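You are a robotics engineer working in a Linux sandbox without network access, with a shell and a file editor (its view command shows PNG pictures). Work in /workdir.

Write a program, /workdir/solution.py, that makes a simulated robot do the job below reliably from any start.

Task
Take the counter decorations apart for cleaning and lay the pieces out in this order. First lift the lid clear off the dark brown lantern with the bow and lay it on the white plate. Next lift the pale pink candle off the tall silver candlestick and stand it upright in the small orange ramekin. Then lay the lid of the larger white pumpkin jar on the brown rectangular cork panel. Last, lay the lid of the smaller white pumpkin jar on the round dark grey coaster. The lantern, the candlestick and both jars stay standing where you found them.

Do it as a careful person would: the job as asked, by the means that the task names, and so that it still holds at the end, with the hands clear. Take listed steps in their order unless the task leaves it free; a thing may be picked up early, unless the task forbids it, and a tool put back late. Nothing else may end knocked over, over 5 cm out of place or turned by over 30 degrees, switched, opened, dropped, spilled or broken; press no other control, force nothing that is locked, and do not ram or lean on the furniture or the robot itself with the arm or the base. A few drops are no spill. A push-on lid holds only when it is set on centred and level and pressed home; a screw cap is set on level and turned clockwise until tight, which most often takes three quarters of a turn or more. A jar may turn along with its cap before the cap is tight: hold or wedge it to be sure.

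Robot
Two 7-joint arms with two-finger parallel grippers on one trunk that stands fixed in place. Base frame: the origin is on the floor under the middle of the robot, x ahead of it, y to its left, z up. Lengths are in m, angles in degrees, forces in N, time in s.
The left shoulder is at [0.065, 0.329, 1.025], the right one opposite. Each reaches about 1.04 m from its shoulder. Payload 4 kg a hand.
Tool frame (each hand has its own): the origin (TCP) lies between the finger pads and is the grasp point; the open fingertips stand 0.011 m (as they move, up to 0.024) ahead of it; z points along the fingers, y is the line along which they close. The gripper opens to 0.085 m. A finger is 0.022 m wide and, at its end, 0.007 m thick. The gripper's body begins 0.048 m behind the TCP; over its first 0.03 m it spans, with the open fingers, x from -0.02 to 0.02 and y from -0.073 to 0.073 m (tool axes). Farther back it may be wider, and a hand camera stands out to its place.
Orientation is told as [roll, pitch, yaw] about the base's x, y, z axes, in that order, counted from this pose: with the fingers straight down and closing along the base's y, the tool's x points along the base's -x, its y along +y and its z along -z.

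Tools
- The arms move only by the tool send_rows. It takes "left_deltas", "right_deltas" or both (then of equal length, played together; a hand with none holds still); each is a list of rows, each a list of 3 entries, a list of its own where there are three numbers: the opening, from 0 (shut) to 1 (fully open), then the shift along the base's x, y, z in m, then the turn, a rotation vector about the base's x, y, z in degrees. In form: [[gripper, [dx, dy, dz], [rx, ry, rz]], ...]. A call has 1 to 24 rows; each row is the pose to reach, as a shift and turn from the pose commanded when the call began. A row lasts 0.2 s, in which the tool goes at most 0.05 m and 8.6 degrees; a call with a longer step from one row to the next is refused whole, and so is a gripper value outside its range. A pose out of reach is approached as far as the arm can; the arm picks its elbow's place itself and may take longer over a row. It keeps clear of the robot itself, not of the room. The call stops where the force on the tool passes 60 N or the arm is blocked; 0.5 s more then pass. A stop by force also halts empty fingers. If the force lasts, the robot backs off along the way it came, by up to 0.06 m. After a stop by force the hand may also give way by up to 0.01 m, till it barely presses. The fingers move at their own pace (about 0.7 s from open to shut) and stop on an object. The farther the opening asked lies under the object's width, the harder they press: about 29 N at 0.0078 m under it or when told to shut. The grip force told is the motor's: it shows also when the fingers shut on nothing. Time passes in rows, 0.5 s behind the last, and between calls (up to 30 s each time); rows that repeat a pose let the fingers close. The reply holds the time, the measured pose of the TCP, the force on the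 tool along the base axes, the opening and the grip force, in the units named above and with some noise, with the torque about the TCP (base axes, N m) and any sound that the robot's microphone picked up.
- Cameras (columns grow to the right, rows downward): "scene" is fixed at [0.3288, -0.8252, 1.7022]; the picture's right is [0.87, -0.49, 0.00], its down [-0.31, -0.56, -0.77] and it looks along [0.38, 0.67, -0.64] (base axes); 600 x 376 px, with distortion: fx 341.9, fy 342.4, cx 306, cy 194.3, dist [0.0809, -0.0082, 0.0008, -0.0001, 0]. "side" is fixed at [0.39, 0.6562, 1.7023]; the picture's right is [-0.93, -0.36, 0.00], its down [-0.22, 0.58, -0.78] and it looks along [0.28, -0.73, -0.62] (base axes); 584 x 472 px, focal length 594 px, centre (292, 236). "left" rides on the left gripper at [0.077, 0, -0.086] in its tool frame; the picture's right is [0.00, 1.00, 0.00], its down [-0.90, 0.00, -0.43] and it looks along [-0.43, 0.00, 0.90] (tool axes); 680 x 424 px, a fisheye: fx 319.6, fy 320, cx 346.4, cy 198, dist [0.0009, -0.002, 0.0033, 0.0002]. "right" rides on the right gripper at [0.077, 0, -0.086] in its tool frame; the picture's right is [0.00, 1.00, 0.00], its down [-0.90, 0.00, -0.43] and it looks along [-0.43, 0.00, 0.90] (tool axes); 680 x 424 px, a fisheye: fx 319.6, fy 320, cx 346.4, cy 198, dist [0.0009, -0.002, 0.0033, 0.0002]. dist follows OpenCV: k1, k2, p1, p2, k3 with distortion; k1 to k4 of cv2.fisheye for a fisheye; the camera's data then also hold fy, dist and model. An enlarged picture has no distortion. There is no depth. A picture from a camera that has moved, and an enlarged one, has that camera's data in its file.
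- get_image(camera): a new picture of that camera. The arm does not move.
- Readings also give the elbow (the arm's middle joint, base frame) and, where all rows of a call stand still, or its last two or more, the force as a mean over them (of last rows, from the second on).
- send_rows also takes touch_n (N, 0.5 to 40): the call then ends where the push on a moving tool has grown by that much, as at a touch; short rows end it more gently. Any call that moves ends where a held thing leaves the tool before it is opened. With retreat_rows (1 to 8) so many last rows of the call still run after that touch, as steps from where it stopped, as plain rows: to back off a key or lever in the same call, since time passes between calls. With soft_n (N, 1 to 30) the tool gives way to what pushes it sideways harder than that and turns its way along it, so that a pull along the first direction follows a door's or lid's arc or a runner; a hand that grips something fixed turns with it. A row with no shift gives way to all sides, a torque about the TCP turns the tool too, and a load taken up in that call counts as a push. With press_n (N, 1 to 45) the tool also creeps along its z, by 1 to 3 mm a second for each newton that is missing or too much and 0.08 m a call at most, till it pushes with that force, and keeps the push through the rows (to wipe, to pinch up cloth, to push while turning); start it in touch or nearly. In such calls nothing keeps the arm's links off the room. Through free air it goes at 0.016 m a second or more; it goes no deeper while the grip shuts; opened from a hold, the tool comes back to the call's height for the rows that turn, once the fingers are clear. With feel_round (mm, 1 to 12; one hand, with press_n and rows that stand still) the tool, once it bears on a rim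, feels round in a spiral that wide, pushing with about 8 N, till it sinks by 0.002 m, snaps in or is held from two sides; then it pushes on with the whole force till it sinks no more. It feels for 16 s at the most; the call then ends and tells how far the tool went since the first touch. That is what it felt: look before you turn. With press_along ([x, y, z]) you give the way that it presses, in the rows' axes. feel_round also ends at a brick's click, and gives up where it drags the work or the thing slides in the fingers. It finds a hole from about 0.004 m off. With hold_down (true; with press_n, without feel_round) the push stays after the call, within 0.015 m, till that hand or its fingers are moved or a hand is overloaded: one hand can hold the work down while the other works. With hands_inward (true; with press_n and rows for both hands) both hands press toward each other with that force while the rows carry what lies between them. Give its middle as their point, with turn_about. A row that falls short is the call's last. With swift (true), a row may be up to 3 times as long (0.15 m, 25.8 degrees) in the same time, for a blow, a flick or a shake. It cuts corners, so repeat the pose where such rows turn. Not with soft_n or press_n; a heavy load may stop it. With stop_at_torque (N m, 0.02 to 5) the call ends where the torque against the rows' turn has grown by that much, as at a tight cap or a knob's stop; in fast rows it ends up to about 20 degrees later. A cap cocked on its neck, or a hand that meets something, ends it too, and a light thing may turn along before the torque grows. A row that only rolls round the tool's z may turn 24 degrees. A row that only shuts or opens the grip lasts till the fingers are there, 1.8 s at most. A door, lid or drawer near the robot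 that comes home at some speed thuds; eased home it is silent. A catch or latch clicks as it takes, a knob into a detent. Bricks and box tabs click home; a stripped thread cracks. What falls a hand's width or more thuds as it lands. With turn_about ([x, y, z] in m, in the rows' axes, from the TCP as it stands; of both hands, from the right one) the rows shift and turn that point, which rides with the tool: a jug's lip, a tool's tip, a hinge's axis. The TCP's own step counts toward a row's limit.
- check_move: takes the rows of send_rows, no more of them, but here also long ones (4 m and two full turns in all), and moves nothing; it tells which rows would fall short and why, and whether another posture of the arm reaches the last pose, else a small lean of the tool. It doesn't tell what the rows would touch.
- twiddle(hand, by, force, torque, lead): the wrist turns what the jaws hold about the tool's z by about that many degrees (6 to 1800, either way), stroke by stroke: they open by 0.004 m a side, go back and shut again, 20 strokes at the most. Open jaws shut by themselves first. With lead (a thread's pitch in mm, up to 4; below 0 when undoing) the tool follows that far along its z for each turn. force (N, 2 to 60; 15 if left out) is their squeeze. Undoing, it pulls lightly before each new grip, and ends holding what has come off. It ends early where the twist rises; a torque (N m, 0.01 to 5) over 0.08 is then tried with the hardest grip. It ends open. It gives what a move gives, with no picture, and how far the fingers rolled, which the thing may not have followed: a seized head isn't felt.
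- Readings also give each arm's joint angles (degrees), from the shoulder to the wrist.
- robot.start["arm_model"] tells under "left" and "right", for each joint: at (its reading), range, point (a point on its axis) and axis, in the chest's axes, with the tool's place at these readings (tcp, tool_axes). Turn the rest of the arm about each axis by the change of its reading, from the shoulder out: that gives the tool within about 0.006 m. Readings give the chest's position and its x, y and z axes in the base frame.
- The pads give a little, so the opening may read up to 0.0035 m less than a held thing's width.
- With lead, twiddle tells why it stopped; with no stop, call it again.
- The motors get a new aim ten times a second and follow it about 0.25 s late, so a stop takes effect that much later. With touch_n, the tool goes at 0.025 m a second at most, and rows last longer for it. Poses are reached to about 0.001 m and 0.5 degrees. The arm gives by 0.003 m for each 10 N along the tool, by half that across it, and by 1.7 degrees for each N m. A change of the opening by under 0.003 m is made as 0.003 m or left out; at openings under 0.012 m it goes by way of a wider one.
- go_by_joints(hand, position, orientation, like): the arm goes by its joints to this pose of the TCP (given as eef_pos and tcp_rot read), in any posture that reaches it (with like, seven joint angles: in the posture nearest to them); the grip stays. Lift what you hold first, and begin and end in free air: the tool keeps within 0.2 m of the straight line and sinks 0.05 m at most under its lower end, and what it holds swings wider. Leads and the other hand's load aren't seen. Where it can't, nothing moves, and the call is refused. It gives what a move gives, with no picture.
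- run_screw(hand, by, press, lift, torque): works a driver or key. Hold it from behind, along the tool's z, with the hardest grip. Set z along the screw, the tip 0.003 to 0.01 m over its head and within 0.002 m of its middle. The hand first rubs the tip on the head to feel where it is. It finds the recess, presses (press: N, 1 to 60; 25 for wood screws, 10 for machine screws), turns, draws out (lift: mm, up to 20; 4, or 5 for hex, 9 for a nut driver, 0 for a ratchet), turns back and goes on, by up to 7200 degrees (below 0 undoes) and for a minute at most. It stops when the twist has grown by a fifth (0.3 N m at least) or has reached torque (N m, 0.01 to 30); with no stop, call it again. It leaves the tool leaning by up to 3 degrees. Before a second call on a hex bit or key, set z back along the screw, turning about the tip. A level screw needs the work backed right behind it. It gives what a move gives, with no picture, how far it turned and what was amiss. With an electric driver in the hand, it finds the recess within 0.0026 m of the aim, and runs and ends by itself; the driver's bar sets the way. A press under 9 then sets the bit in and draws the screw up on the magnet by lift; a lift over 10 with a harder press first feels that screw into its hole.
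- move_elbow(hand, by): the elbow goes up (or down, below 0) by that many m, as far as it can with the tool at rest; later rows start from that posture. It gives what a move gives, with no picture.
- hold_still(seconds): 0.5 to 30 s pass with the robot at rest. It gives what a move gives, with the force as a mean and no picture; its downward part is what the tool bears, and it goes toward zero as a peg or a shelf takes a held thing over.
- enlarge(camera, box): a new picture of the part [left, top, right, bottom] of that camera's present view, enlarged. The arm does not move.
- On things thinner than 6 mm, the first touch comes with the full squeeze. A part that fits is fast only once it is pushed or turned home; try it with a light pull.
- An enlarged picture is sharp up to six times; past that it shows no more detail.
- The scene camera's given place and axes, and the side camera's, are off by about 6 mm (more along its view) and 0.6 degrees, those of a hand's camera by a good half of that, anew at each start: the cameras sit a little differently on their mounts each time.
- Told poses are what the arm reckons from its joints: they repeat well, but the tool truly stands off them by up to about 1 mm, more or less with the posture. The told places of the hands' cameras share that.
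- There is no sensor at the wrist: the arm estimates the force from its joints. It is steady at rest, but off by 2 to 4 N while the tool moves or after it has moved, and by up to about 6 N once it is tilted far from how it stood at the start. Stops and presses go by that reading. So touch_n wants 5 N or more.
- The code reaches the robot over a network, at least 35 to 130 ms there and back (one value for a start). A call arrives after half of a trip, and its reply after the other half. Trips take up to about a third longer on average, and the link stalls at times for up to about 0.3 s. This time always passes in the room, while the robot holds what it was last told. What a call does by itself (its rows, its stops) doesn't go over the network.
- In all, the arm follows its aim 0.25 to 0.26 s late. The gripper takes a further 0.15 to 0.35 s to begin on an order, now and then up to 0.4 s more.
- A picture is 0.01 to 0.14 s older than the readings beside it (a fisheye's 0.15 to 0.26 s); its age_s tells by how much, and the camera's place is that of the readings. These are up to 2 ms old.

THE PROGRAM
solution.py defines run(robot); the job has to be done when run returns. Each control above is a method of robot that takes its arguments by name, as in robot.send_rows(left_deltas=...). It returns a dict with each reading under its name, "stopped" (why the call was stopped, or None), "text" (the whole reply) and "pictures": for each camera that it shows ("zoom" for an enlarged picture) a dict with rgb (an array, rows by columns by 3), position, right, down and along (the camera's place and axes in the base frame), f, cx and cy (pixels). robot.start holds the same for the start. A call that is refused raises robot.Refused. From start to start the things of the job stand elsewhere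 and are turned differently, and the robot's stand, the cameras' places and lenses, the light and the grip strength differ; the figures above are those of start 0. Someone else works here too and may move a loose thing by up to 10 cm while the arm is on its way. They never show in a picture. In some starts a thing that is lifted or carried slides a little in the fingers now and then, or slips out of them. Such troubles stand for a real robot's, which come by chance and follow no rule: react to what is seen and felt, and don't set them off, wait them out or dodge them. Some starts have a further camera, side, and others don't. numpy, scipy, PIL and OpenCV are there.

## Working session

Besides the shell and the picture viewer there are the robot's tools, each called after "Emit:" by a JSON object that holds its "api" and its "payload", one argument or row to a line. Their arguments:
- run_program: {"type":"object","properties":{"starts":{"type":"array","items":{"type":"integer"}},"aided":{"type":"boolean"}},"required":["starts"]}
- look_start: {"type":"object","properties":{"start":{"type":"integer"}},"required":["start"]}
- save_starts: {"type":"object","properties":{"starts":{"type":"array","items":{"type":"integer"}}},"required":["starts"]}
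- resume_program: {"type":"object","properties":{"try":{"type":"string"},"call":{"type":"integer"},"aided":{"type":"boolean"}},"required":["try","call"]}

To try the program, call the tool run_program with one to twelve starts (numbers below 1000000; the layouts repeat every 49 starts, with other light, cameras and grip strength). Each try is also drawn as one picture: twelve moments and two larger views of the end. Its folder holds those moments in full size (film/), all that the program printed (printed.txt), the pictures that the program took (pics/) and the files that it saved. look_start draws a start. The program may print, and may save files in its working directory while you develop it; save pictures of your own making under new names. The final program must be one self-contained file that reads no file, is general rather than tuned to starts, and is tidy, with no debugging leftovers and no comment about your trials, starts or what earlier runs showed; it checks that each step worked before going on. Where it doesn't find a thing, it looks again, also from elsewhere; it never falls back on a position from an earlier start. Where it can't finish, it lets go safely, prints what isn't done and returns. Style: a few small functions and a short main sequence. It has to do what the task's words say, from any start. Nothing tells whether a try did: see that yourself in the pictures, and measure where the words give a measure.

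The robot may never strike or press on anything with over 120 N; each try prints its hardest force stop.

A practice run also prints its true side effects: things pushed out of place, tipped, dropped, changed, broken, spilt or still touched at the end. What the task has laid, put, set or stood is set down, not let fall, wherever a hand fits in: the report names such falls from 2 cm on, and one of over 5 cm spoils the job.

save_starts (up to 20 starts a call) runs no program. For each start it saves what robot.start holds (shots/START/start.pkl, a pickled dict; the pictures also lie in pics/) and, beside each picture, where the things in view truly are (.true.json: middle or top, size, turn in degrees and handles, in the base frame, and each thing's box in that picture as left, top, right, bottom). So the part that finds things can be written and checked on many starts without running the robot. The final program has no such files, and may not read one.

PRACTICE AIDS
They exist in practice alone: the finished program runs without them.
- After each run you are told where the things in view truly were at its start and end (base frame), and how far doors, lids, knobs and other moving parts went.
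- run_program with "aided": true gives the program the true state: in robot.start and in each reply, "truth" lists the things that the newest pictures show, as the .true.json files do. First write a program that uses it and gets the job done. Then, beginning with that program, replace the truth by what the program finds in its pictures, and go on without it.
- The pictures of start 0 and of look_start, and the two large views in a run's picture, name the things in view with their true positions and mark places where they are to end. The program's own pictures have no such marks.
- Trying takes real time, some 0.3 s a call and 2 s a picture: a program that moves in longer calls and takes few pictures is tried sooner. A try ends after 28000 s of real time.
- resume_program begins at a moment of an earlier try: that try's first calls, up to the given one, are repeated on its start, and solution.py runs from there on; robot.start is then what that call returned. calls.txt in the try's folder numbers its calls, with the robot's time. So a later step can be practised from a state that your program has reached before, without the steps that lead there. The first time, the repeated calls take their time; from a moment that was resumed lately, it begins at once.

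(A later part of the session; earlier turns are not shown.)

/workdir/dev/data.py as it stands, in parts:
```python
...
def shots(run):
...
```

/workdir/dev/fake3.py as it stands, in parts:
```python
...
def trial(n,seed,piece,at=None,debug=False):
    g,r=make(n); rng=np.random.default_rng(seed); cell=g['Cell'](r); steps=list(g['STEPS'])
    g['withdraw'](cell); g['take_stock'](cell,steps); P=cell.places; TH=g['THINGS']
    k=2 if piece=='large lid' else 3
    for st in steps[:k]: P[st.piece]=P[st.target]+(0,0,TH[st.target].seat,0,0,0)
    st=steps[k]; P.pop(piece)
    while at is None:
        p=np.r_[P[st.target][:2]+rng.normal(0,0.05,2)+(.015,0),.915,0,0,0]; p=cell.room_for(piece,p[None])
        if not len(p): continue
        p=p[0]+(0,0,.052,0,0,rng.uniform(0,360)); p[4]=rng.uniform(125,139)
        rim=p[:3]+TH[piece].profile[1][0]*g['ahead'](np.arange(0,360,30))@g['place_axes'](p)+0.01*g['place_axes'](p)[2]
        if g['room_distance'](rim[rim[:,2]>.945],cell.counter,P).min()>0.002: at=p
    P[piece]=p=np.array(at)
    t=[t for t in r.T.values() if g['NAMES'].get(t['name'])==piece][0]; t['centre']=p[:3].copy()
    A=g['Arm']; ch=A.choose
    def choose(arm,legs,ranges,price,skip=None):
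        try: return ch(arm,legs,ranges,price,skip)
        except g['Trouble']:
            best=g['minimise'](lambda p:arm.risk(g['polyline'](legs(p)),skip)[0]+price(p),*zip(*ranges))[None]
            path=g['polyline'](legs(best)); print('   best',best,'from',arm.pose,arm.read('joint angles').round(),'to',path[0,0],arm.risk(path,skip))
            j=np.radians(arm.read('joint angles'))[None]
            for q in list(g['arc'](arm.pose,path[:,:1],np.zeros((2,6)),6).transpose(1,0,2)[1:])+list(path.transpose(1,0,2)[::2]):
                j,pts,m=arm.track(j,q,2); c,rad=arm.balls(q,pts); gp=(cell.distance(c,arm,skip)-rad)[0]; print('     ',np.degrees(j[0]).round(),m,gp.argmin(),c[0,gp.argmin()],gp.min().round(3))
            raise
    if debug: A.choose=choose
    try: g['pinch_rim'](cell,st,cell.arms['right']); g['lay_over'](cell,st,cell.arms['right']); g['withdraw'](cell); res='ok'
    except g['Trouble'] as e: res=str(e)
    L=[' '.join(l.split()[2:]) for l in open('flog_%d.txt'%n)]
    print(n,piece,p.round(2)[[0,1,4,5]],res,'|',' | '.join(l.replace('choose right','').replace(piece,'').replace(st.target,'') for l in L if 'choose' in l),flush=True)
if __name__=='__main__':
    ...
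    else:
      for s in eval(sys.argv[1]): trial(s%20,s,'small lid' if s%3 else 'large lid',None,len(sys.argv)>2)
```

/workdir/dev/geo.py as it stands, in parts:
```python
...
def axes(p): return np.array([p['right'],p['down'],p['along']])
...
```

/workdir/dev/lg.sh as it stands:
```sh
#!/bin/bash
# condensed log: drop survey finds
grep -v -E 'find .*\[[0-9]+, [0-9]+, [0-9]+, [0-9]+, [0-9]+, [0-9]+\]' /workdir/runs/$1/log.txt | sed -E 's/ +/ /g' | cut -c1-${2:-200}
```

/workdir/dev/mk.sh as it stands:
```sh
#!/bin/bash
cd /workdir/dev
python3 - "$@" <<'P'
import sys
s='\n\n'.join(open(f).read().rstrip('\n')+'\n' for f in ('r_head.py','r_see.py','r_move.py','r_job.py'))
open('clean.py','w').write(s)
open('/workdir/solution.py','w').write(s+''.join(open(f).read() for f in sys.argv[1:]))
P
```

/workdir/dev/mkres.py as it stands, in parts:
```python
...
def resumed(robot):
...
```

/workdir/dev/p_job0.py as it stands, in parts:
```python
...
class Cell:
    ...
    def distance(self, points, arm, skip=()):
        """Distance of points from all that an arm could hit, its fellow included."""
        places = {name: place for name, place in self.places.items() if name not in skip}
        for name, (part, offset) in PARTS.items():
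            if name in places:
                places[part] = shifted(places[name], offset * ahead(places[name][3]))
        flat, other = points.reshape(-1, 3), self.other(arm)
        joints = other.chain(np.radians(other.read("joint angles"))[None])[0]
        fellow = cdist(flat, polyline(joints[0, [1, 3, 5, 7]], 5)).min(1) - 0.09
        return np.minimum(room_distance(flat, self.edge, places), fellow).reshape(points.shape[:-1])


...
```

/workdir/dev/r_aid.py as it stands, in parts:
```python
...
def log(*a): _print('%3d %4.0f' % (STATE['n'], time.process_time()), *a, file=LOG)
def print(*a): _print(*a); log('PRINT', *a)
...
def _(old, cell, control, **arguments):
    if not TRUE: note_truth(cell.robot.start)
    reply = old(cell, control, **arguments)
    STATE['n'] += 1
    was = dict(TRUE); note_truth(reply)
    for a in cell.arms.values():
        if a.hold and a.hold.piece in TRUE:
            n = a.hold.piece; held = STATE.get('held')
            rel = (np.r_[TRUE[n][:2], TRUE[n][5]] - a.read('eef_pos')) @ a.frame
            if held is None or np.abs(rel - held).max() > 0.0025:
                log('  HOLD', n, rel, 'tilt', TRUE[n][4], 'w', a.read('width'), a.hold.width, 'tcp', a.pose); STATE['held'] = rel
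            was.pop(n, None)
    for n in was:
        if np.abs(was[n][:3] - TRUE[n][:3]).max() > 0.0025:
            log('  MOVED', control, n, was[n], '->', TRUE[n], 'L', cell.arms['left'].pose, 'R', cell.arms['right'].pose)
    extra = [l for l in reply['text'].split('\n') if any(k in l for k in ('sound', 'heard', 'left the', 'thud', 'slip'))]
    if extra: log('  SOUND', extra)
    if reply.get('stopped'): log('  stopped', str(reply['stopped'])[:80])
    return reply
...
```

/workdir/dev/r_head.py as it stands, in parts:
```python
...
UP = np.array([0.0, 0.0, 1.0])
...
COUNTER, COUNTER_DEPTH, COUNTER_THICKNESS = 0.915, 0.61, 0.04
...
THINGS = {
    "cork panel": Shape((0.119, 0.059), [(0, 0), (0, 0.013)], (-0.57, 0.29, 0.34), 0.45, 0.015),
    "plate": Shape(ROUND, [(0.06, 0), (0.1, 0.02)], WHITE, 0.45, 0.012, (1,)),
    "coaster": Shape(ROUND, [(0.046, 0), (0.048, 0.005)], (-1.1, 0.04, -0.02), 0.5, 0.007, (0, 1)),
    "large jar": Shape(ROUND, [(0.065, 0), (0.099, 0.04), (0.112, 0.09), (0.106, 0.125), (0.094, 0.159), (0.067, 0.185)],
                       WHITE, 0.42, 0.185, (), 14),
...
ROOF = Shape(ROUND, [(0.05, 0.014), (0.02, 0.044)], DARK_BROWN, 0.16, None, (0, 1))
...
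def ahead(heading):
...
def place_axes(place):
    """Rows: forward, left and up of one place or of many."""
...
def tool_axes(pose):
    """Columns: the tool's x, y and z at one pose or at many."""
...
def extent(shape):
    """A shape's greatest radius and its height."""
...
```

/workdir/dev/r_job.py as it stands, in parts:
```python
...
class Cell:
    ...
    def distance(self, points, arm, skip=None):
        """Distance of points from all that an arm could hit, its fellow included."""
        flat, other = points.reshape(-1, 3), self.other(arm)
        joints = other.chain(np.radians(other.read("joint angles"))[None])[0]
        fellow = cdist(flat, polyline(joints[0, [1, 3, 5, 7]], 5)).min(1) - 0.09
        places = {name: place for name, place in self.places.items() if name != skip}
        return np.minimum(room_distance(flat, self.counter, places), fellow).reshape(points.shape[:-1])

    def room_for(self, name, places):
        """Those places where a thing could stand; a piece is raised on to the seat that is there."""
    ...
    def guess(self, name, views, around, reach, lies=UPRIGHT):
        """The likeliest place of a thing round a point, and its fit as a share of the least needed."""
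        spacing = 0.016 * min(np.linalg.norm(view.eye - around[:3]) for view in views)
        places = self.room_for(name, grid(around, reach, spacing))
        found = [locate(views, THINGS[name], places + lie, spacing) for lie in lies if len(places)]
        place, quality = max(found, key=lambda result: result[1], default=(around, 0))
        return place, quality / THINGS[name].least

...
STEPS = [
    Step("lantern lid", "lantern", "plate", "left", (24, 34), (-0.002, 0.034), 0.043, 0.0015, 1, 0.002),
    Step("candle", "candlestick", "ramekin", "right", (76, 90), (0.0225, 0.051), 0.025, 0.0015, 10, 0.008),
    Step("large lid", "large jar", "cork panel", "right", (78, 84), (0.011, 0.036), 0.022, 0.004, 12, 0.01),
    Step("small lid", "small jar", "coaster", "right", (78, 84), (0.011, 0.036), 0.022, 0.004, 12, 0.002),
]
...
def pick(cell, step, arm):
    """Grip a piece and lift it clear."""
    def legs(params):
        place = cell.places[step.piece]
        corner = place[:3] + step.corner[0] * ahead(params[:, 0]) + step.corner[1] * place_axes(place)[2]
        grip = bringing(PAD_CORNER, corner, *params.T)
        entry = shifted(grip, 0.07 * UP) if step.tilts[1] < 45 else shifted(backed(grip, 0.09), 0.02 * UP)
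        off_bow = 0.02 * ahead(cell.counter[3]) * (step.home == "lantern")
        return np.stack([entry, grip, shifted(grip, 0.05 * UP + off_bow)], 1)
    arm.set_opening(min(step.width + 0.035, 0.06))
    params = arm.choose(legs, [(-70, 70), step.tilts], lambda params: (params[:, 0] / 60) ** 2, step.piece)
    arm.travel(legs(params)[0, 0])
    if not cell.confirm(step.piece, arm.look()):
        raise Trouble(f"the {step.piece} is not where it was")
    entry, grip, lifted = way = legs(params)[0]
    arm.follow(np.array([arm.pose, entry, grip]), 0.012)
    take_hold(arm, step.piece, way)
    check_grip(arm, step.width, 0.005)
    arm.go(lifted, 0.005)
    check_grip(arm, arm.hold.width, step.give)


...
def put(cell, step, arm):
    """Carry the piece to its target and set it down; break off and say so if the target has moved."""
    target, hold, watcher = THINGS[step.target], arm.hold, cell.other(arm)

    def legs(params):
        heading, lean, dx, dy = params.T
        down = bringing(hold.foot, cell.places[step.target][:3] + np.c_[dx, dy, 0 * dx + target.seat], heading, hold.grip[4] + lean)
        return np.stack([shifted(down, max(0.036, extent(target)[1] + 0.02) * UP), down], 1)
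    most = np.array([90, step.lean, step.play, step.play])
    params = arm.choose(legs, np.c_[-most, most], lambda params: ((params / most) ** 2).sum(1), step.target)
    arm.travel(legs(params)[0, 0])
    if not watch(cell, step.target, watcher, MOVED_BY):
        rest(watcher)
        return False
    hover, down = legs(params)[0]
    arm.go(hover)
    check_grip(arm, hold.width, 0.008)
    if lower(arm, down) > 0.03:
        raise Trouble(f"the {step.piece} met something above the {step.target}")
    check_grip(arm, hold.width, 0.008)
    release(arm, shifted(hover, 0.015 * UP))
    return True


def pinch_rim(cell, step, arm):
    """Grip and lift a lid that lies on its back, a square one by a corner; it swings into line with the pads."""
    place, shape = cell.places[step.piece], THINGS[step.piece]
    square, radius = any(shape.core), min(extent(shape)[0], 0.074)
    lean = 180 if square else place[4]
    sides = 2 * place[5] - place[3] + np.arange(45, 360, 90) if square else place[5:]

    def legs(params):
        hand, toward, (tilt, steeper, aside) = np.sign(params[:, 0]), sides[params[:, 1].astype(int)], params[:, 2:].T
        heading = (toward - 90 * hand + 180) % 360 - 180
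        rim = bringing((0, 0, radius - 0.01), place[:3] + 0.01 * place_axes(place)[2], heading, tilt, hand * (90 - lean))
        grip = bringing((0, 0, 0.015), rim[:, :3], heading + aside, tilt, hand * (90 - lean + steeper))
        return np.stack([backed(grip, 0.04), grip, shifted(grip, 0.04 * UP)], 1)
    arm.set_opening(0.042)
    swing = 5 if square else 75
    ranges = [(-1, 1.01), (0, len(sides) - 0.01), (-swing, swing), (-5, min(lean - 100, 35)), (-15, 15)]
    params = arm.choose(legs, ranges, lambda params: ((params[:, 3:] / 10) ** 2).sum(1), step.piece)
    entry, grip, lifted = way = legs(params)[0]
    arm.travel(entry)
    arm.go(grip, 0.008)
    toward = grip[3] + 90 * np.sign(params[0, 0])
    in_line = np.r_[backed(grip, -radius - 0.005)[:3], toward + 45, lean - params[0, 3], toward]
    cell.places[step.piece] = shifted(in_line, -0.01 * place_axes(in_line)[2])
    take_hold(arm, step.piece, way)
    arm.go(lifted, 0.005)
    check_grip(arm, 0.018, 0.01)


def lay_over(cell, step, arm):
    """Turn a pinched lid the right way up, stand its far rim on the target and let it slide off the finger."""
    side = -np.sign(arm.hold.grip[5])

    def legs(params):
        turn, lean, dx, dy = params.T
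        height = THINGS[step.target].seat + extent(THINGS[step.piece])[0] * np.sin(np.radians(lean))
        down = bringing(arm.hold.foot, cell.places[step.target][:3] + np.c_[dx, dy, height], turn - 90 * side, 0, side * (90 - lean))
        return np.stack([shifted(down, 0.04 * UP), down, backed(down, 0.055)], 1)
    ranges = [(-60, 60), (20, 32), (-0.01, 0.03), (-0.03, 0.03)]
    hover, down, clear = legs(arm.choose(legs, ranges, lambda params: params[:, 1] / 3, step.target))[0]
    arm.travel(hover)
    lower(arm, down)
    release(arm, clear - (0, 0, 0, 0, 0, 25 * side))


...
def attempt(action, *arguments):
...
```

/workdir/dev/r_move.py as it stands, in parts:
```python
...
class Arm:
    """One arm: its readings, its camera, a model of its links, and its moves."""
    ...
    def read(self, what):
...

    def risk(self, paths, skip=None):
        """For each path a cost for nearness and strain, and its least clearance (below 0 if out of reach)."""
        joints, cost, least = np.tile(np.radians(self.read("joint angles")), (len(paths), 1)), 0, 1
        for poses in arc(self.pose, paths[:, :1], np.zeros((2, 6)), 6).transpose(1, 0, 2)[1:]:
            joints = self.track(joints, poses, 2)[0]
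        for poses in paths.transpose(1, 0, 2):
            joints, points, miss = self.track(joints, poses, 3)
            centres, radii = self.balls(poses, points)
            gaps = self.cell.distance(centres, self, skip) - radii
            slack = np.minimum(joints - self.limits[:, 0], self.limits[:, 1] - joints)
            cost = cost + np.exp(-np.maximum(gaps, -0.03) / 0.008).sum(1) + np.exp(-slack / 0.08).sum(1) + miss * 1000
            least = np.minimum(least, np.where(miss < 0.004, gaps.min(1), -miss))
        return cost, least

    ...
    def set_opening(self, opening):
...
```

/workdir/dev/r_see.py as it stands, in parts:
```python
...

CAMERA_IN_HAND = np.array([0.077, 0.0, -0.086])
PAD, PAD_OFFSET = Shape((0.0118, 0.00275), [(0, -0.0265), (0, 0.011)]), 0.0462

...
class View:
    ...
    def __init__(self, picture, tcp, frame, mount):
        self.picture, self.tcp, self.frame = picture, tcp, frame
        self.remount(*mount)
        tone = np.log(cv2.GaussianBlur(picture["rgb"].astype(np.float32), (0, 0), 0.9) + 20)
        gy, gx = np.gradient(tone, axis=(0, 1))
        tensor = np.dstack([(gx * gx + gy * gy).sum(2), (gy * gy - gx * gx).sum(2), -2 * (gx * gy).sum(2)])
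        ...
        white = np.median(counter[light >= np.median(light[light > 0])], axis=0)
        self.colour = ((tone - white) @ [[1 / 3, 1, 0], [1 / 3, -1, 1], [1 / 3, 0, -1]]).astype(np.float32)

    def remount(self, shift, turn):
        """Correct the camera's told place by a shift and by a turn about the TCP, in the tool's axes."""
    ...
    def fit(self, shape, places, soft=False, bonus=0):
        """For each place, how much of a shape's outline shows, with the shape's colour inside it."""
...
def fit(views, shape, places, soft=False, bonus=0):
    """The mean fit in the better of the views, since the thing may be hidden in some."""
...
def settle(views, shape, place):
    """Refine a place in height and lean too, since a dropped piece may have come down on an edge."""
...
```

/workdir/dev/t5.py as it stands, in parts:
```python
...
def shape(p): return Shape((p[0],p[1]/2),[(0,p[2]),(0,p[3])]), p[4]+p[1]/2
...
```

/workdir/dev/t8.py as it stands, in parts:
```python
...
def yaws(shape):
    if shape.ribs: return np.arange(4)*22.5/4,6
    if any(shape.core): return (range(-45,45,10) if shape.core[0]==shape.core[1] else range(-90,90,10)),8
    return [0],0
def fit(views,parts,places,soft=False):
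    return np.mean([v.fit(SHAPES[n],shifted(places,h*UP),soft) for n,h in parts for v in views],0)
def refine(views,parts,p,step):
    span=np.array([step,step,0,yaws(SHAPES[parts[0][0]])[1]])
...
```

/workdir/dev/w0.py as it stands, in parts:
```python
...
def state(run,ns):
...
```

```bash
cd /workdir/dev; python3 - <<'P'
s=open('r_see.py').read()
old='''[1 / 3, 0, -1]]).astype(np.float32)
'''
new='''[1 / 3, 0, -1]]).astype(np.float32)
        self.colour[..., 0] = np.maximum(self.colour[..., 0], DARKEST)
'''
assert old in s; s=s.replace(old,new)
old='''CAMERA_IN_HAND = np.array([0.077, 0.0, -0.086])
'''
new=old+'''DARKEST = -1.2  # a dark thing in a shadow counts as no darker than this
'''
s=s.replace(old,new)
open('r_see.py','w').write(s)
P
./mk.sh r_aid.py; cat > w32.py <<'P'
from w0 import *
import glob,re
rows=[]
for f in sorted(glob.glob('/workdir/runs/0[234]*/log.txt')):
    run=f.split('/')[-2]
    if run<'025': continue
    for l in open(f):
        m=re.search(r'find (lantern lid|large lid|small lid) \[(\d+), (\d+)\] reach 0.22? (ok|NO)',l)
        if m: rows.append((run,int(m[2]),m[1]))
rows=[r for k,r in enumerate(rows) if sum(q[0]==r[0] for q in rows[:k])<5]
for run,n,name in rows[int(sys.argv[1])::2]:
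    cell,views,T,S=state(run,[n,n+1]); cell.places.pop(name,None); t=T[name]
    v=views[0]; c=[ (w.eye,w.axes[2]) for w in views]; d=tool_axes(Arm.pose.fget(type('A',(),{'frame':v.frame,'read':lambda s,k:v.tcp})()))
    pose=Arm.pose.fget(type('A',(),{'frame':v.frame,'read':lambda s,k:v.tcp})()); el=np.radians(104-pose[4]); spot=v.eye+0.29*(ahead(pose[3])*np.cos(el)-UP*np.sin(el))
    p,share=cell.guess(name,views,spot,0.22); q=settle(views,THINGS[name],p); h=0.022 if 'lantern' in name else 0.031
    e=np.linalg.norm(q[:3]+h*place_axes(q)[2]-np.r_[t[:2],t[5]])*1e3
    print('TRUE ' if e<10 and t[4]<30 else 'false',name,'%.2f'%(fit(views,THINGS[name],q[None])[0]/THINGS[name].least),'before %.2f'%share,'roof %.2f'%(fit(views,ROOF,q[None])[0]/ROOF.least) if 'lantern' in name else '',run,n,'tilt',t[4],'err %.0f'%e,q[:3])
P
python3 w32.py 0 > a.txt & python3 w32.py 1 > b.txt; wait; sort a.txt b.txt | awk '{k=$1$2; c[k]++; a[k,c[k]]=$0} END{for(k in c){n=c[k]; print "--",k,n; if(k~/TRUE/){for(i=1;i<=4&&i<=n;i++)print a[k,i]}else{for(i=n;i>n-7&&i>0;i--)print a[k,i]}}}'
```

```text
-- falselarge 5
false large lid 0.83 before 0.53  027_start6 14 tilt 6.0 err 302 [ 0.77  -0.132  1.088]
false large lid 0.82 before 0.76  027_start11 14 tilt 0.0 err 50 [ 0.829 -0.13   1.1  ]
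false large lid 0.71 before 0.43  027_start14 14 tilt 127.0 err 227 [ 0.823 -0.238  0.913]
false large lid 0.59 before 0.36  026_start2 14 tilt 137.0 err 229 [0.685 0.088 0.912]
false large lid 0.47 before 0.41  027_start12 14 tilt 125.0 err 183 [ 0.697 -0.314  0.927]
-- TRUEsmall 7
TRUE  small lid 0.80 before 0.77  027_start12 17 tilt 0.0 err 3 [ 0.851 -0.34   1.08 ]
TRUE  small lid 1.31 before 1.30  027_start13 17 tilt 0.0 err 1 [ 0.897 -0.359  1.08 ]
TRUE  small lid 1.64 before 1.48  027_start6 17 tilt 6.0 err 5 [ 0.695 -0.402  0.923]
TRUE  small lid 1.65 before 1.54  027_start9 17 tilt 4.0 err 3 [ 0.695 -0.331  0.918]
-- falselantern 6
false lantern lid 1.84 before 1.45 roof 0.01 043_start78 29 tilt 180.0 err 13 [ 0.734 -0.065  0.93 ]
false lantern lid 1.54 before 1.06 roof 0.01 043_start78 14 tilt 176.0 err 17 [ 0.738 -0.06   0.93 ]
false lantern lid 1.18 before 0.86 roof 0.08 027_start3 8 tilt 178.0 err 14 [0.724 0.043 0.93 ]
false lantern lid 0.64 before 0.62 roof 0.06 026_start2 8 tilt 3.0 err 273 [0.705 0.357 0.916]
false lantern lid 0.62 before 0.60 roof -0.10 043_start78 25 tilt 180.0 err 356 [0.605 0.194 1.129]
false lantern lid 0.62 before 0.57 roof 0.44 027_start14 8 tilt 0.0 err 1567 [0.569 0.198 0.925]
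-- TRUElarge 7
TRUE  large lid 1.50 before 1.07  027_start10 14 tilt 8.0 err 5 [ 0.736 -0.221  0.92 ]
TRUE  large lid 1.72 before 1.65  027_start3 14 tilt 0.0 err 2 [ 0.656 -0.188  0.928]
TRUE  large lid 1.75 before 1.69  027_start9 14 tilt 0.0 err 2 [ 0.694 -0.164  0.929]
TRUE  large lid 1.83 before 1.75  027_start13 14 tilt 0.0 err 2 [ 0.715 -0.188  0.929]
-- falsesmall 24
false small lid 1.09 before 0.79  042_start53 7 tilt 129.0 err 234 [ 0.605 -0.272  0.938]
false small lid 1.01 before 0.67  029_start27 33 tilt 127.0 err 18 [ 0.612 -0.373  0.921]
false small lid 0.97 before 0.74  027_start14 17 tilt 123.0 err 198 [ 0.8   -0.347  1.07 ]
false small lid 0.97 before 0.63  035_start27 11 tilt 127.0 err 24 [ 0.609 -0.374  0.93 ]
false small lid 0.83 before 0.64  029_start27 37 tilt 127.0 err 17 [ 0.618 -0.369  0.919]
false small lid 0.82 before 0.51  029_start27 29 tilt 127.0 err 606 [ 1.024 -0.824  0.926]
false small lid 0.80 before 0.48  025_start53 48 tilt 129.0 err 206 [ 0.756 -0.389  1.065]
-- TRUElantern 8
TRUE  lantern lid 2.20 before 1.75 roof 2.36 027_start11 8 tilt 6.0 err 1 [ 0.561 -0.004  0.93 ]
TRUE  lantern lid 2.27 before 1.69 roof 2.56 027_start12 8 tilt 6.0 err 1 [ 0.602 -0.015  0.93 ]
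TRUE  lantern lid 2.32 before 1.74 roof 2.17 027_start13 8 tilt 9.0 err 1 [0.604 0.033 0.93 ]
TRUE  lantern lid 2.35 before 1.63 roof 2.49 027_start9 8 tilt 7.0 err 2 [0.651 0.01  0.928]Traceback (most recent call last):
  File "/workdir/dev/w32.py", line 15, in <module>
    p,share=cell.guess(name,views,spot,0.22); q=settle(views,THINGS[name],p); h=0.022 if 'lantern' in name else 0.031
            ~~~~~~~~~~^^^^^^^^^^^^^^^^^^^^^^
  File "<string>", line 567, in guess
  File "<string>", line 278, in locate
  File "<string>", line 269, in fit
  File "<string>", line 263, in fit
  File "<string>", line 252, in edge_fit
  File "<string>", line 246, in sample
cv2.error: OpenCV(4.12.0) /io/opencv/modules/imgproc/src/imgwarp.cpp:1713: error: (-215:Assertion failed) dst.cols < SHRT_MAX && dst.rows < SHRT_MAX && src.cols < SHRT_MAX && src.rows < SHRT_MAX in function 'remap'
```

```bash
cd /workdir/dev; python3 - <<'P'
s=open('r_job.py').read()
old='''        spacing = 0.016 * min(np.linalg.norm(view.eye - around[:3]) for view in views)
'''
new='''        spacing = max(0.016 * min(np.linalg.norm(view.eye - around[:3]) for view in views), 0.004)
'''
assert old in s; open('r_job.py','w').write(s.replace(old,new))
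P
./mk.sh r_aid.py; python3 w32.py 0 > a.txt & python3 w32.py 1 > b.txt; wait; sort a.txt b.txt | awk '{k=$1$2; c[k]++; a[k,c[k]]=$0} END{for(k in c){n=c[k]; print "--",k,n; if(k~/TRUE/){for(i=1;i<=3&&i<=n;i++)print a[k,i]}else{for(i=n;i>n-4&&i>0;i--)print a[k,i]}}}'
python3 - <<'P'
s=open('/workdir/dev/fake3.py').read()
s=s.replace("k=2 if piece=='large lid' else 3","k={'large lid':2,'small lid':3,'lantern lid':0}[piece]")
s=s.replace("        rim=p[:3]+TH[piece].profile[1][0]","""        if k==0:
            p[2]-=.007; p[:2]+=rng.normal(0,.04,2)+(.05,0); p[3:5]=rng.uniform(-45,45),rng.normal(180,3)
            if not len(cell.room_for(piece,p[None].copy())): continue
            p[2]=cell.room_for(piece,p[None].copy())[0,2]+.045 if g['apart'](p,P['plate'])<.1 else .96
            if .05<g['apart'](p,P['plate'])<.125: continue
        rim=p[:3]+(TH[piece].profile[1][0] or .07)""")
s=s.replace("cell.arms['right']","cell.arms[st.side]").replace("'small lid' if s%3 else 'large lid'","'lantern lid' if s>=100 else 'small lid' if s%3 else 'large lid'").replace(".replace('choose right','')",".replace('choose right','').replace('choose left','')")
open('/workdir/dev/fake3.py','w').write(s)
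P
python3 fake3.py 'range(100,116,2)' > f3a.txt 2>&1 & python3 fake3.py 'range(101,116,2)' > f3b.txt 2>&1; wait; cat f3a.txt f3b.txt | cut -c1-200
```

```text
-- falselarge 5
false large lid 0.83 before 0.53  027_start6 14 tilt 6.0 err 302 [ 0.77  -0.132  1.088]
false large lid 0.82 before 0.76  027_start11 14 tilt 0.0 err 50 [ 0.829 -0.13   1.1  ]
false large lid 0.71 before 0.43  027_start14 14 tilt 127.0 err 227 [ 0.823 -0.238  0.913]
false large lid 0.59 before 0.36  026_start2 14 tilt 137.0 err 229 [0.685 0.088 0.912]
-- TRUEsmall 8
TRUE  small lid 0.80 before 0.77  027_start12 17 tilt 0.0 err 3 [ 0.851 -0.34   1.08 ]
TRUE  small lid 1.31 before 1.30  027_start13 17 tilt 0.0 err 1 [ 0.897 -0.359  1.08 ]
TRUE  small lid 1.46 before 1.21  042_start53 17 tilt 6.0 err 3 [ 0.563 -0.441  0.923]
-- falselantern 8
false lantern lid 1.84 before 1.45 roof 0.01 043_start78 29 tilt 180.0 err 13 [ 0.734 -0.065  0.93 ]
false lantern lid 1.54 before 1.06 roof 0.01 043_start78 14 tilt 176.0 err 17 [ 0.738 -0.059  0.93 ]
false lantern lid 1.41 before 0.83 roof 0.06 043_start78 27 tilt 180.0 err 7 [ 0.744 -0.063  0.918]
false lantern lid 1.27 before 0.83 roof -0.02 043_start78 23 tilt 180.0 err 14 [ 0.737 -0.063  0.93 ]
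-- TRUElarge 7
TRUE  large lid 1.50 before 1.07  027_start10 14 tilt 8.0 err 5 [ 0.736 -0.221  0.92 ]
TRUE  large lid 1.72 before 1.65  027_start3 14 tilt 0.0 err 2 [ 0.656 -0.188  0.928]
TRUE  large lid 1.75 before 1.69  027_start9 14 tilt 0.0 err 2 [ 0.694 -0.164  0.929]
-- falsesmall 38
false small lid 1.09 before 0.79  042_start53 7 tilt 129.0 err 234 [ 0.605 -0.272  0.938]
false small lid 1.06 before 0.76  034_start30 27 tilt 139.0 err 27 [ 0.694 -0.457  0.934]
false small lid 1.04 before 0.85  041_start53 7 tilt 129.0 err 240 [ 0.602 -0.259  0.925]
false small lid 1.02 before 0.85  041_start53 21 tilt 129.0 err 238 [ 0.602 -0.26   0.927]
-- TRUElantern 9
TRUE  lantern lid 2.20 before 1.75 roof 2.36 027_start11 8 tilt 6.0 err 1 [ 0.561 -0.004  0.93 ]
TRUE  lantern lid 2.27 before 1.69 roof 2.56 027_start12 8 tilt 6.0 err 1 [ 0.602 -0.015  0.93 ]
TRUE  lantern lid 2.32 before 1.74 roof 2.17 027_start13 8 tilt 9.0 err 1 [0.604 0.033 0.93 ]
0 lantern lid [  0.7   -0.06 174.89   5.28] there is no room for the left hand | 
2 lantern lid [  0.68  -0.   183.24 212.43] there is no room for the left hand | 
4 lantern lid [  0.6   -0.05 177.08  23.86] there is no room for the left hand | 
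6 lantern lid [  0.68   0.02 175.43  44.2 ] there is no room for the left hand | 
8 lantern lid [  0.67  -0.02 184.02 206.15] there is no room for the left hand | 
10 lantern lid [  0.58  -0.04 183.62 256.51] there is no room for the left hand | 
12 lantern lid [  0.73  -0.04 179.32 355.3 ] there is no room for the left hand | 
14 lantern lid [  0.59  -0.04 177.09  52.52] there is no room for the left hand | 
1 lantern lid [  0.63  -0.05 174.81 289.98] there is no room for the left hand | 
3 lantern lid [  0.62  -0.06 183.46 331.96] there is no room for the left hand | 
5 lantern lid [  0.65  -0.05 183.11 260.6 ] there is no room for the left hand | 
7 lantern lid [  0.8    0.07 179.56 121.77] there is no room for the left hand | 
9 lantern lid [  0.79   0.1  179.84 270.03] there is no room for the left hand | 
11 lantern lid [  0.56  -0.03 181.87 121.78] there is no room for the left hand | 
13 lantern lid [  0.77  -0.03 185.93 308.25] there is no room for the left hand | 
15 lantern lid [  0.64  -0.04 181.52  58.22] there is no room for the left hand | 
```

```bash
cd /workdir/dev; python3 fake3.py '[104]' d 2>&1 | cut -c1-200 | head -30 & python3 fake3.py '[100]' d > b.txt 2>&1; wait; cut -c1-200 b.txt
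```

```text
   best [[-0.6616  1.6755  1.6536 32.8691 -0.7679]] from [ 0.3   0.33  1.3  -0.   60.   -0.  ] [ 33. -46.  -3. 110.  32.  66. -35.] to [  0.5022  -0.1026   0.9919 -62.7646   1.6536  57.1309] (array([7
      [ 38. -35.  -5. 111.  31.  65. -32.] [0.0003] 16 [0.0941 0.2689 1.4434] 0.142
      [ 39. -20. -10. 110.  32.  63. -30.] [0.0002] 16 [0.1524 0.186  1.4192] 0.123
      [ 39.  -4. -19. 105.  40.  65. -32.] [0.0004] 21 [0.4208 0.1342 1.1493] 0.111
      [ 43.  15. -25.  97.  52.  73. -37.] [0.0007] 21 [0.4563 0.0591 1.1018] 0.077
      [ 51.  32. -25.  87.  63.  81. -37.] [0.0007] 26 [ 0.463  -0.0378  1.0161] 0.069
      [ 59.  49. -21.  72.  71.  87. -33.] [0.0007] 26 [ 0.4988 -0.1048  0.9635] 0.017
      [ 59.  49. -21.  72.  71.  87. -32.] [0.] 26 [ 0.4988 -0.1048  0.9635] 0.017
      [ 57.  49. -20.  73.  72.  86. -33.] [0.] 26 [ 0.514  -0.0976  0.9527] 0.006
      [ 56.  50. -20.  73.  73.  84. -33.] [0.] 26 [ 0.5292 -0.0904  0.9418] -0.005
      [ 56.  49. -20.  72.  72.  85. -31.] [0.] 26 [ 0.5292 -0.0904  0.9618] 0.015
      [ 56.  47. -20.  71.  72.  86. -29.] [0.] 26 [ 0.5292 -0.0904  0.9818] 0.035
4 lantern lid [  0.6   -0.05 177.08  23.86] there is no room for the left hand | 
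   best [[-0.0253  2.3247  5.     31.8341 -9.2174]] from [ 0.3   0.33  1.3  -0.   60.   -0.  ] [ 33. -46.  -3. 110.  32.  66. -35.] to [  0.618   -0.1366   0.9909 -47.8402   5.      58.1659] (array([8
      [ 35. -32.  -6. 111.  32.  62. -34.] [0.0003] 16 [0.1112 0.2529 1.4409] 0.137
      [ 35. -14. -13. 107.  36.  61. -35.] [0.0004] 8 [0.1522 0.1967 1.418 ] 0.132
      [ 35.   6. -22.  97.  46.  68. -39.] [0.0008] 21 [0.4761 0.1193 1.1493] 0.106
      [ 41.  26. -25.  83.  56.  78. -38.] [0.0008] 21 [0.5304 0.0395 1.1017] 0.061
      [ 49.  46. -22.  61.  65.  88. -30.] [0.0013] 16 [ 0.3632 -0.1825  1.2411] 0.029
      [ 58.  70. -16.  25.  72.  97. -12.] [0.0055] 26 [ 0.616  -0.1398  0.9625] 0.016
      [ 59.  72. -15.  20.  72.  98.  -9.] [0.0001] 26 [ 0.616  -0.1398  0.9625] 0.016
      [ 57.  71. -15.  23.  72.  96. -11.] [0.] 26 [ 0.6298 -0.1297  0.952 ] 0.005
      [ 55.  71. -15.  26.  72.  94. -12.] [0.] 26 [ 0.6435 -0.1197  0.9415] -0.005
      [ 55.  70. -15.  23.  72.  95. -10.] [0.0001] 26 [ 0.6435 -0.1197  0.9615] 0.015
      [ 56.  70. -15.  20.  72.  96.  -7.] [0.0001] 26 [ 0.6435 -0.1197  0.9815] 0.035
0 lantern lid [  0.7   -0.06 174.89   5.28] there is no room for the left hand | 
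```

```bash
cd /workdir/dev; python3 - <<'P'
def sub(f,*pairs):
    s=open(f).read()
    for old,new in pairs:
        assert s.count(old)==1,(f,old); s=s.replace(old,new)
    open(f,'w').write(s)
sub('r_job.py',
('''    square, radius = any(shape.core), min(extent(shape)[0], 0.074)
    lean = 180 if square else place[4]
    sides = 2 * place[5] - place[3] + np.arange(45, 360, 90) if square else place[5:]
''','''    if any(shape.core):
        radius, level, lean, swing, sides = 0.074, 0.002, 180, 5, 2 * place[5] - place[3] + np.arange(45, 360, 90)
    else:
        radius, level, lean, swing, sides = extent(shape)[0], 0.012, place[4], 75, place[5:]
'''),
('''place[:3] + 0.01 * place_axes(place)[2], heading''','''place[:3] + level * place_axes(place)[2], heading'''),
('''    arm.set_opening(0.042)
    swing = 5 if square else 75
''','''    arm.set_opening(0.04)
'''))
P
./mk.sh r_aid.py; python3 fake3.py 'range(100,116,2)' > f3a.txt 2>&1 & python3 fake3.py 'range(101,116,2)' > f3b.txt 2>&1; wait; cat f3a.txt f3b.txt | cut -c1-200;  python3 fake3.py 'range(0,16,2)' > f3a.txt 2>&1 & python3 fake3.py 'range(1,16,2)' > f3b.txt 2>&1; wait; cat f3a.txt f3b.txt | cut -c1-200
```

```text
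0 lantern lid [  0.7   -0.06 174.89   5.28] the lantern lid does not sit well in the fingers |   [-0.238 2.636 5. 25.118 -8.859] gap 0.002
2 lantern lid [  0.68  -0.   183.24 212.43] the lantern lid does not sit well in the fingers |   [-0.795 1.823 -5. 21.659 1.602] gap 0.001
4 lantern lid [  0.6   -0.05 177.08  23.86] the lantern lid does not sit well in the fingers |   [-0.946 1.174 1.708 25.584 -0.604] gap 0.002
6 lantern lid [  0.68   0.02 175.43  44.2 ] there is no room for the left hand | 
8 lantern lid [  0.67  -0.02 184.02 206.15] the lantern lid does not sit well in the fingers |   [-0.047 2.651 5. 22.613 -5.082] gap 0.003
10 lantern lid [  0.58  -0.04 183.62 256.51] the lantern lid does not sit well in the fingers |   [ 0.746 3.787 5. 24.552 0.927] gap 0.002
12 lantern lid [  0.73  -0.04 179.32 355.3 ] there is no room for the left hand | 
14 lantern lid [  0.59  -0.04 177.09  52.52] there is no room for the left hand | 
1 lantern lid [  0.63  -0.05 174.81 289.98] the lantern lid does not sit well in the fingers |   [-0.272 0.362 5. 25.38 -4.984] gap 0.002
3 lantern lid [  0.62  -0.06 183.46 331.96] the lantern lid does not sit well in the fingers |   [-0.673 3.535 4.997 23.4 -5.651] gap 0.001
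5 lantern lid [  0.65  -0.05 183.11 260.6 ] the lantern lid does not sit well in the fingers |   [-0.67 3.721 -5. 17.984 4.382] gap 0.000
7 lantern lid [  0.8    0.07 179.56 121.77] there is no room for the left hand | 
9 lantern lid [  0.79   0.1  179.84 270.03] there is no room for the left hand | 
11 lantern lid [  0.56  -0.03 181.87 121.78] there is no room for the left hand | 
13 lantern lid [  0.77  -0.03 185.93 308.25] there is no room for the left hand | 
15 lantern lid [  0.64  -0.04 181.52  58.22] the lantern lid does not sit well in the fingers |   [-0.986 0.086 -3.387 24.892 1.202] gap 0.002
0 large lid [  0.68  -0.29 125.23  14.75] ok |   [ 0.614 0.16 45.628 17.828 15. ] gap 0.028 |   [49.052 20. -0.006 0.002] gap 0.022
2 small lid [  0.74  -0.37 126.29 293.12] there is no room for the right hand | 
4 small lid [  0.58  -0.41 126.13 351.45] ok |   [ 0.489 0.964 28.732 21.082 12.829] gap 0.040 |   [28.798 20. -0.01 -0.025] gap 0.014
6 large lid [  0.65  -0.09 130.24 132.86] ok |   [ 0.92 0.141 44.844 0.776 0.467] gap 0.028 |   [60. 20. 0.013 -0.012] gap 0.022
8 small lid [  0.54  -0.42 136.04 114.74] ok |   [ 0.685 0.822 -3.007 -0.16 0.17 ] gap 0.049 |   [39.542 20. -0.01 0.006] gap 0.014
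10 small lid [  0.63  -0.42 127.09 298.24] there is no room for the right hand | 
12 large lid [  0.59  -0.16 127.51  68.16] ok |   [ 1.01 0.466 38.46 3.967 4.415] gap 0.039 |   [60. 20. 0.008 0.004] gap 0.022
14 small lid [  0.69  -0.37 135.03 274.43] ok |   [ 0.557 0.882 -60.751 1.216 -1.444] gap 0.026 |   [-23.783 20.57 0.028 0.011] gap 0.014
1 small lid [  0.69  -0.39 138.28  51.9 ] ok |   [ 0.242 0.869 29.289 8.725 2.485] gap 0.019 |   [14.498 20. -0.001 0.018] gap 0.014
3 large lid [  0.61  -0.22 127.24 172.46] ok |   [ 0.202 0. -19.22 0.095 -0.083] gap 0.064 |   [-33.028 20. 0. -0.013] gap 0.022
5 small lid [  0.7   -0.38 136.82 323.16] ok |   [-0.245 0.695 26.83 27.792 -8.632] gap 0.020 |   [13.383 20. -0.01 0.026] gap 0.014
7 small lid [  0.65  -0.37 128.15 279.25] ok |   [ 0.168 0.775 -70.92 -1.881 -0.819] gap 0.019 |   [31.681 20. -0.01 0.027] gap 0.014
9 large lid [  0.64  -0.15 135.89 217.13] ok |   [ 0.195 0.7 16.94 0.007 -0.04 ] gap 0.055 |   [48.336 20. 0.03 -0.009] gap 0.022
11 small lid [  0.67  -0.35 125.4  216.54] ok |   [ 0.868 0. -12.862 -0.004 0.014] gap 0.053 |   [ 6.073 24.937 0.019 0.03 ] gap 0.014
13 small lid [  0.82  -0.51 128.66 291.97] there is no room for the right hand | 
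15 large lid [  0.56  -0.26 127.05 205.78] ok |   [ 0.425 0.413 17.13 0.009 0.008] gap 0.071 |   [52.958 20. -0.003 -0.015] gap 0.022
```

```bash
cd /workdir/dev; cat > x_all.py <<'P'

def run(robot):
    cell, steps = resumed(robot), list(STEPS[:1])
    cell.places = {k: np.r_[v, 0, 0][:6] for k, v in cell.places.items()}; cell.counter = np.r_[cell.counter, 0, 0][:6]
    cell.let_go['lantern lid'] = np.r_[cell.arms['left'].pose[:2], COUNTER]
    for _ in range(3):
        if steps: attempt(work, cell, steps)
    attempt(withdraw, cell); log('END', steps)
P
python3 mkres.py 043_start78 7 x_all.py; cat > w33.py <<'P'
from fake3 import *
np.set_printoptions(suppress=True,precision=3,linewidth=200)
trial(29,0,'lantern lid',[0.728,-0.055,0.96,256,180,0],True)
P
python3 w33.py | cut -c1-200
```

```text
   best [[-0.6762  0.     -5.     35.      1.1239]] from [ 0.3   0.33  1.3  -0.   60.   -0.  ] [ 33. -46.  -3. 110.  32.  66. -35.] to [   0.6292   -0.0087    0.9894 -119.8761   -5.       55.    ] (ar
      [ 50. -37.   9. 111.  31.  62. -20.] [0.0008] 16 [0.1241 0.3232 1.4477] 0.201
      [ 65. -26.  24. 110.  30.  56.  -2.] [0.0006] 21 [0.4326 0.2328 1.1954] 0.099
      [ 78. -13.  40. 109.  27.  46.  19.] [0.0013] 21 [0.4908 0.1694 1.1468] 0.041
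      [ 84.   3.  55. 109.  11.  30.  48.] [0.0047] 23 [0.5251 0.1145 1.1366] 0.001
      [ 69.  17.  43. 110.  -7.  11.  77.] [0.0024] 17 [0.5134 0.1094 1.1097] 0.012
      [ 48.  28.  18. 110. -10. -12.  92.] [0.001] 26 [ 0.6258 -0.0056  0.9621] 0.015
      [ 48.  28.  18. 110. -10. -11.  92.] [0.] 26 [ 0.6258 -0.0056  0.9621] 0.015
      [ 46.  31.  16. 107.  -9. -12.  91.] [0.] 26 [ 0.6408 -0.0122  0.9507] 0.004
      [ 44.  34.  15. 105.  -9. -12.  91.] [0.] 26 [ 0.6558 -0.0188  0.9392] -0.008
      [ 45.  32.  16. 104.  -9.  -9.  91.] [0.] 26 [ 0.6558 -0.0188  0.9592] 0.012
      [ 46.  30.  17. 102.  -9.  -6.  92.] [0.] 26 [ 0.6558 -0.0188  0.9792] 0.032
29 lantern lid [  0.73  -0.06 180.     0.  ] there is no room for the left hand | 
```

Emit:
{"api": "resume_program", "payload": {
  "try": "043_start78",
  "call": 33,
  "aided": true
}}

```text
start 78: the program ran to its end; ended at 358 s after 128 calls; force stops 0; side effects: lantern lid was dropped, not set down; picture: runs/044_start78/film.png
truly, at the start (base frame, m): lantern lid middle [0.62, 0.2, 1.154], turned -90.0 degrees; side plate middle [0.6, -0.02, 0.925], turned -90.0 degrees; mauve cone candle middle [0.62, 0.37, 1.265], turned -90.0 degrees; orange ramekin middle [0.799, 0.268, 0.938], turned -20.0 degrees; large pumpkin jar lid middle [0.88, -0.13, 1.131], turned -90.0 degrees; blistered cork panel middle [0.62, -0.21, 0.922], turned 0.0 degrees; small pumpkin jar lid middle [0.85, -0.345, 1.111], turned -90.0 degrees; slate coaster middle [0.598, -0.405, 0.918], turned -29.0 degrees; silver candlestick middle [0.62, 0.37, 1.065], turned -90.0 degrees; brown candle lantern middle [0.612, 0.2, 1.057], turned -90.0 degrees; sewing basket lid middle [0.629, -0.64, 1.094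], turned to -0.0 degrees (shut 0.0, open 100.0); home catalogue middle [0.618, 0.643, 0.991], turned -96.0 degrees; home catalogue middle [0.619, 0.624, 0.952], turned -86.0 degrees; home catalogue middle [0.63, 0.633, 0.979], turned -90.0 degrees; home catalogue middle [0.632, 0.626, 0.967], turned -89.0 degrees; wicker sewing basket middle [0.63, -0.64, 0.997], turned -90.0 degrees
truly, at the end (base frame, m): lantern lid middle [0.728, -0.055, 0.939], turned 166.0 degrees; side plate middle [0.6, -0.02, 0.925], turned -90.0 degrees; mauve cone candle middle [0.62, 0.37, 1.265], turned -90.0 degrees; orange ramekin middle [0.799, 0.268, 0.938], turned -20.0 degrees; large pumpkin jar lid middle [0.88, -0.13, 1.131], turned -90.0 degrees; blistered cork panel middle [0.62, -0.21, 0.922], turned 0.0 degrees; small pumpkin jar lid middle [0.85, -0.345, 1.111], turned -90.0 degrees; slate coaster middle [0.598, -0.405, 0.918], turned -29.0 degrees; silver candlestick middle [0.62, 0.37, 1.065], turned -90.0 degrees
truly, parts that move: sewing basket lid turns from 0 (shut) to 100 (open) degrees: -0 at the start, -0 to -0 on the way, -0 at the end; baking cabinet top drawer slides from 0 (shut) to 420 (open) mm: 0 at the start, 0 to 0 on the way, 0 at the end
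Trouble: there is no room for the left hand.
Trouble: there is no room for the left hand.
Trouble: there is no room for the left hand.
```

```bash
cd /workdir/dev; ./lg.sh 044_start78 200 | grep -E 'lie|find|PRINT'; cat > w34.py <<'P'
from w0 import *
cell,views,T,S=state('044_start78',[9,10]); ims=[]
for v in views: ims.append(v.picture['rgb'][:,:,::-1])
cv2.imwrite('o.png',np.hstack(ims)); print(T['lantern lid'])
P
python3 w34.py
```

```text
 39 23 lie [ 0.7303 -0.0544 0.9607 13.7457 185.5026 -0.6266]
 39 23 find lantern lid [9, 10] reach 0.02 ok q 0.69 err [ 2.3 0.6 48.7]
 42 26 PRINT Trouble: there is no room for the left hand.
 80 48 lie [ 0.7328 -0.0513 0.9583 2.8076 182.138 -6.0233]
 80 48 find lantern lid [19, 20] reach 0.02 ok q 0.51 err [ 4.8 3.7 46.3]
 83 50 PRINT Trouble: there is no room for the left hand.
121 73 lie [ 0.7324 -0.0511 0.9587 16.6194 181.8662 0.6147]
121 73 find lantern lid [29, 30] reach 0.02 ok q 0.51 err [ 4.4 3.9 46.7]
124 75 PRINT Trouble: there is no room for the left hand.
[  0.728  -0.055   0.912 256.    176.      0.939]
```

View /workdir/dev/o.png

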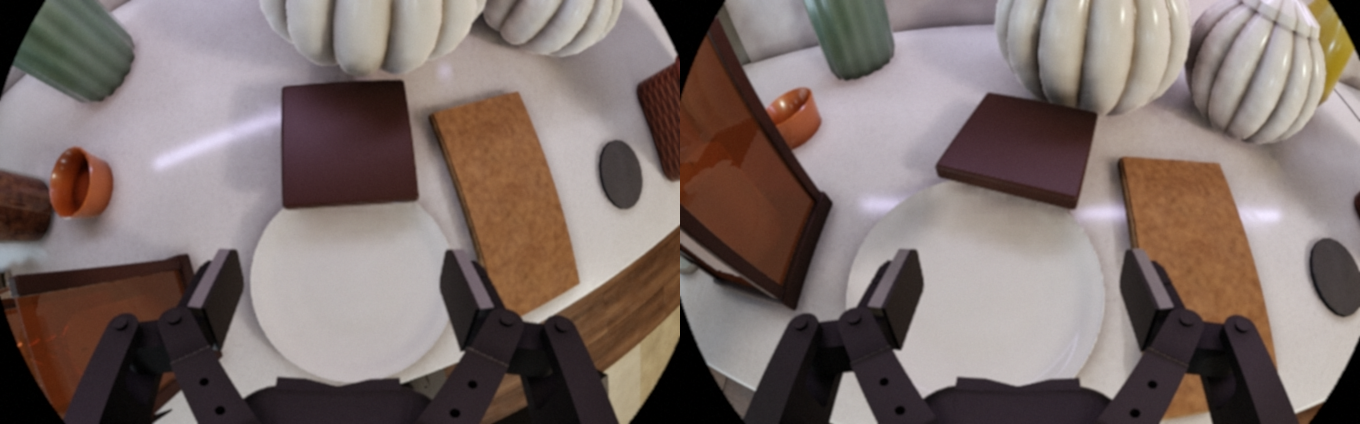

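```bash
cd /workdir/dev; python3 - <<'P'
def sub(f,*pairs):
    s=open(f).read()
    for old,new in pairs:
        assert s.count(old)>=1,(f,old); s=s.replace(old,new)
    open(f,'w').write(s)
sub('r_move.py',('skip=None','skip=()'))
sub('r_job.py',('skip=None','skip=()'),('if name != skip}','if name not in skip}'),
('''/ 60) ** 2, step.piece)''','''/ 60) ** 2, [step.piece])'''),
('''/ most) ** 2).sum(1), step.target)''','''/ most) ** 2).sum(1), [step.target])'''),
('''/ 10) ** 2).sum(1), step.piece)''','''/ 10) ** 2).sum(1), [step.piece, step.target])'''),
('''params[:, 1] / 3, step.target))''','''params[:, 1] / 3, [step.target]))'''))
sub('r_aid.py',('skip=None','skip=()'))
sub('fake3.py',('skip=None','skip=()'))
P
./mk.sh r_aid.py; python3 w33.py | cut -c1-200;  python3 fake3.py 'range(100,116,2)' > f3a.txt 2>&1 & python3 fake3.py 'range(101,116,2)' > f3b.txt 2>&1; wait; cat f3a.txt f3b.txt | cut -c1-200; python3 mkres.py 043_start78 7 x_all.py
```

```text
29 lantern lid [  0.73  -0.06 180.     0.  ] the lantern lid does not sit well in the fingers |  ['', ''] [-1. 0.487 -5. 21.721 1.235] gap 0.009
0 lantern lid [  0.7   -0.06 174.89   5.28] the lantern lid does not sit well in the fingers |  ['', ''] [-0.581 2.546 5. 15.728 -8.814] gap 0.015
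2 lantern lid [  0.68  -0.   183.24 212.43] the lantern lid does not sit well in the fingers |  ['', ''] [-0.401 1.95 4.702 13.468 -0.167] gap 0.012
4 lantern lid [  0.6   -0.05 177.08  23.86] the lantern lid does not sit well in the fingers |  ['', ''] [-0.671 1.876 5. 12.566 -2.409] gap 0.013
6 lantern lid [  0.68   0.02 175.43  44.2 ] the lantern lid does not sit well in the fingers |  ['', ''] [-0.24 1.978 5. 24.863 -7.643] gap 0.010
8 lantern lid [  0.67  -0.02 184.02 206.15] the lantern lid does not sit well in the fingers |  ['', ''] [-0.417 1.183 3.365 15.745 -0.974] gap 0.015
10 lantern lid [  0.58  -0.04 183.62 256.51] the lantern lid does not sit well in the fingers |  ['', ''] [-0.402 3.756 -5. 9.741 12.821] gap 0.011
12 lantern lid [  0.73  -0.04 179.32 355.3 ] the lantern lid does not sit well in the fingers |  ['', ''] [-0.509 2.515 0.762 21.616 -0.196] gap 0.009
14 lantern lid [  0.59  -0.04 177.09  52.52] the lantern lid does not sit well in the fingers |  ['', ''] [-0.555 0.532 -5. 1.762 4.669] gap 0.020
1 lantern lid [  0.63  -0.05 174.81 289.98] the lantern lid does not sit well in the fingers |  ['', ''] [-0.462 0.176 5. 16.56 -7.103] gap 0.016
3 lantern lid [  0.62  -0.06 183.46 331.96] the lantern lid does not sit well in the fingers |  ['', ''] [-0.418 2.919 -1.465 18.344 -0.343] gap 0.018
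5 lantern lid [  0.65  -0.05 183.11 260.6 ] the lantern lid does not sit well in the fingers |  ['', ''] [-0.858 0.637 4.819 13.957 -2.847] gap 0.013
7 lantern lid [  0.8    0.07 179.56 121.77] the lantern lid does not sit well in the fingers |  ['', ''] [-0.704 3.704 4.784 21.763 -0.603] gap 0.009
9 lantern lid [  0.79   0.1  179.84 270.03] the lantern lid does not sit well in the fingers |  ['', ''] [-0.584 3.935 -5. 21.279 15. ] gap 0.009
11 lantern lid [  0.56  -0.03 181.87 121.78] the lantern lid does not sit well in the fingers |  ['', ''] [-0.264 3.99 5. 9.065 -4.894] gap 0.019
13 lantern lid [  0.77  -0.03 185.93 308.25] the lantern lid does not sit well in the fingers |  ['', ''] [-0.846 2.881 -5. 21.647 7.97 ] gap 0.009
15 lantern lid [  0.64  -0.04 181.52  58.22] the lantern lid does not sit well in the fingers |  ['', ''] [-0.833 0.072 -3.331 14.575 0.338] gap 0.014
```

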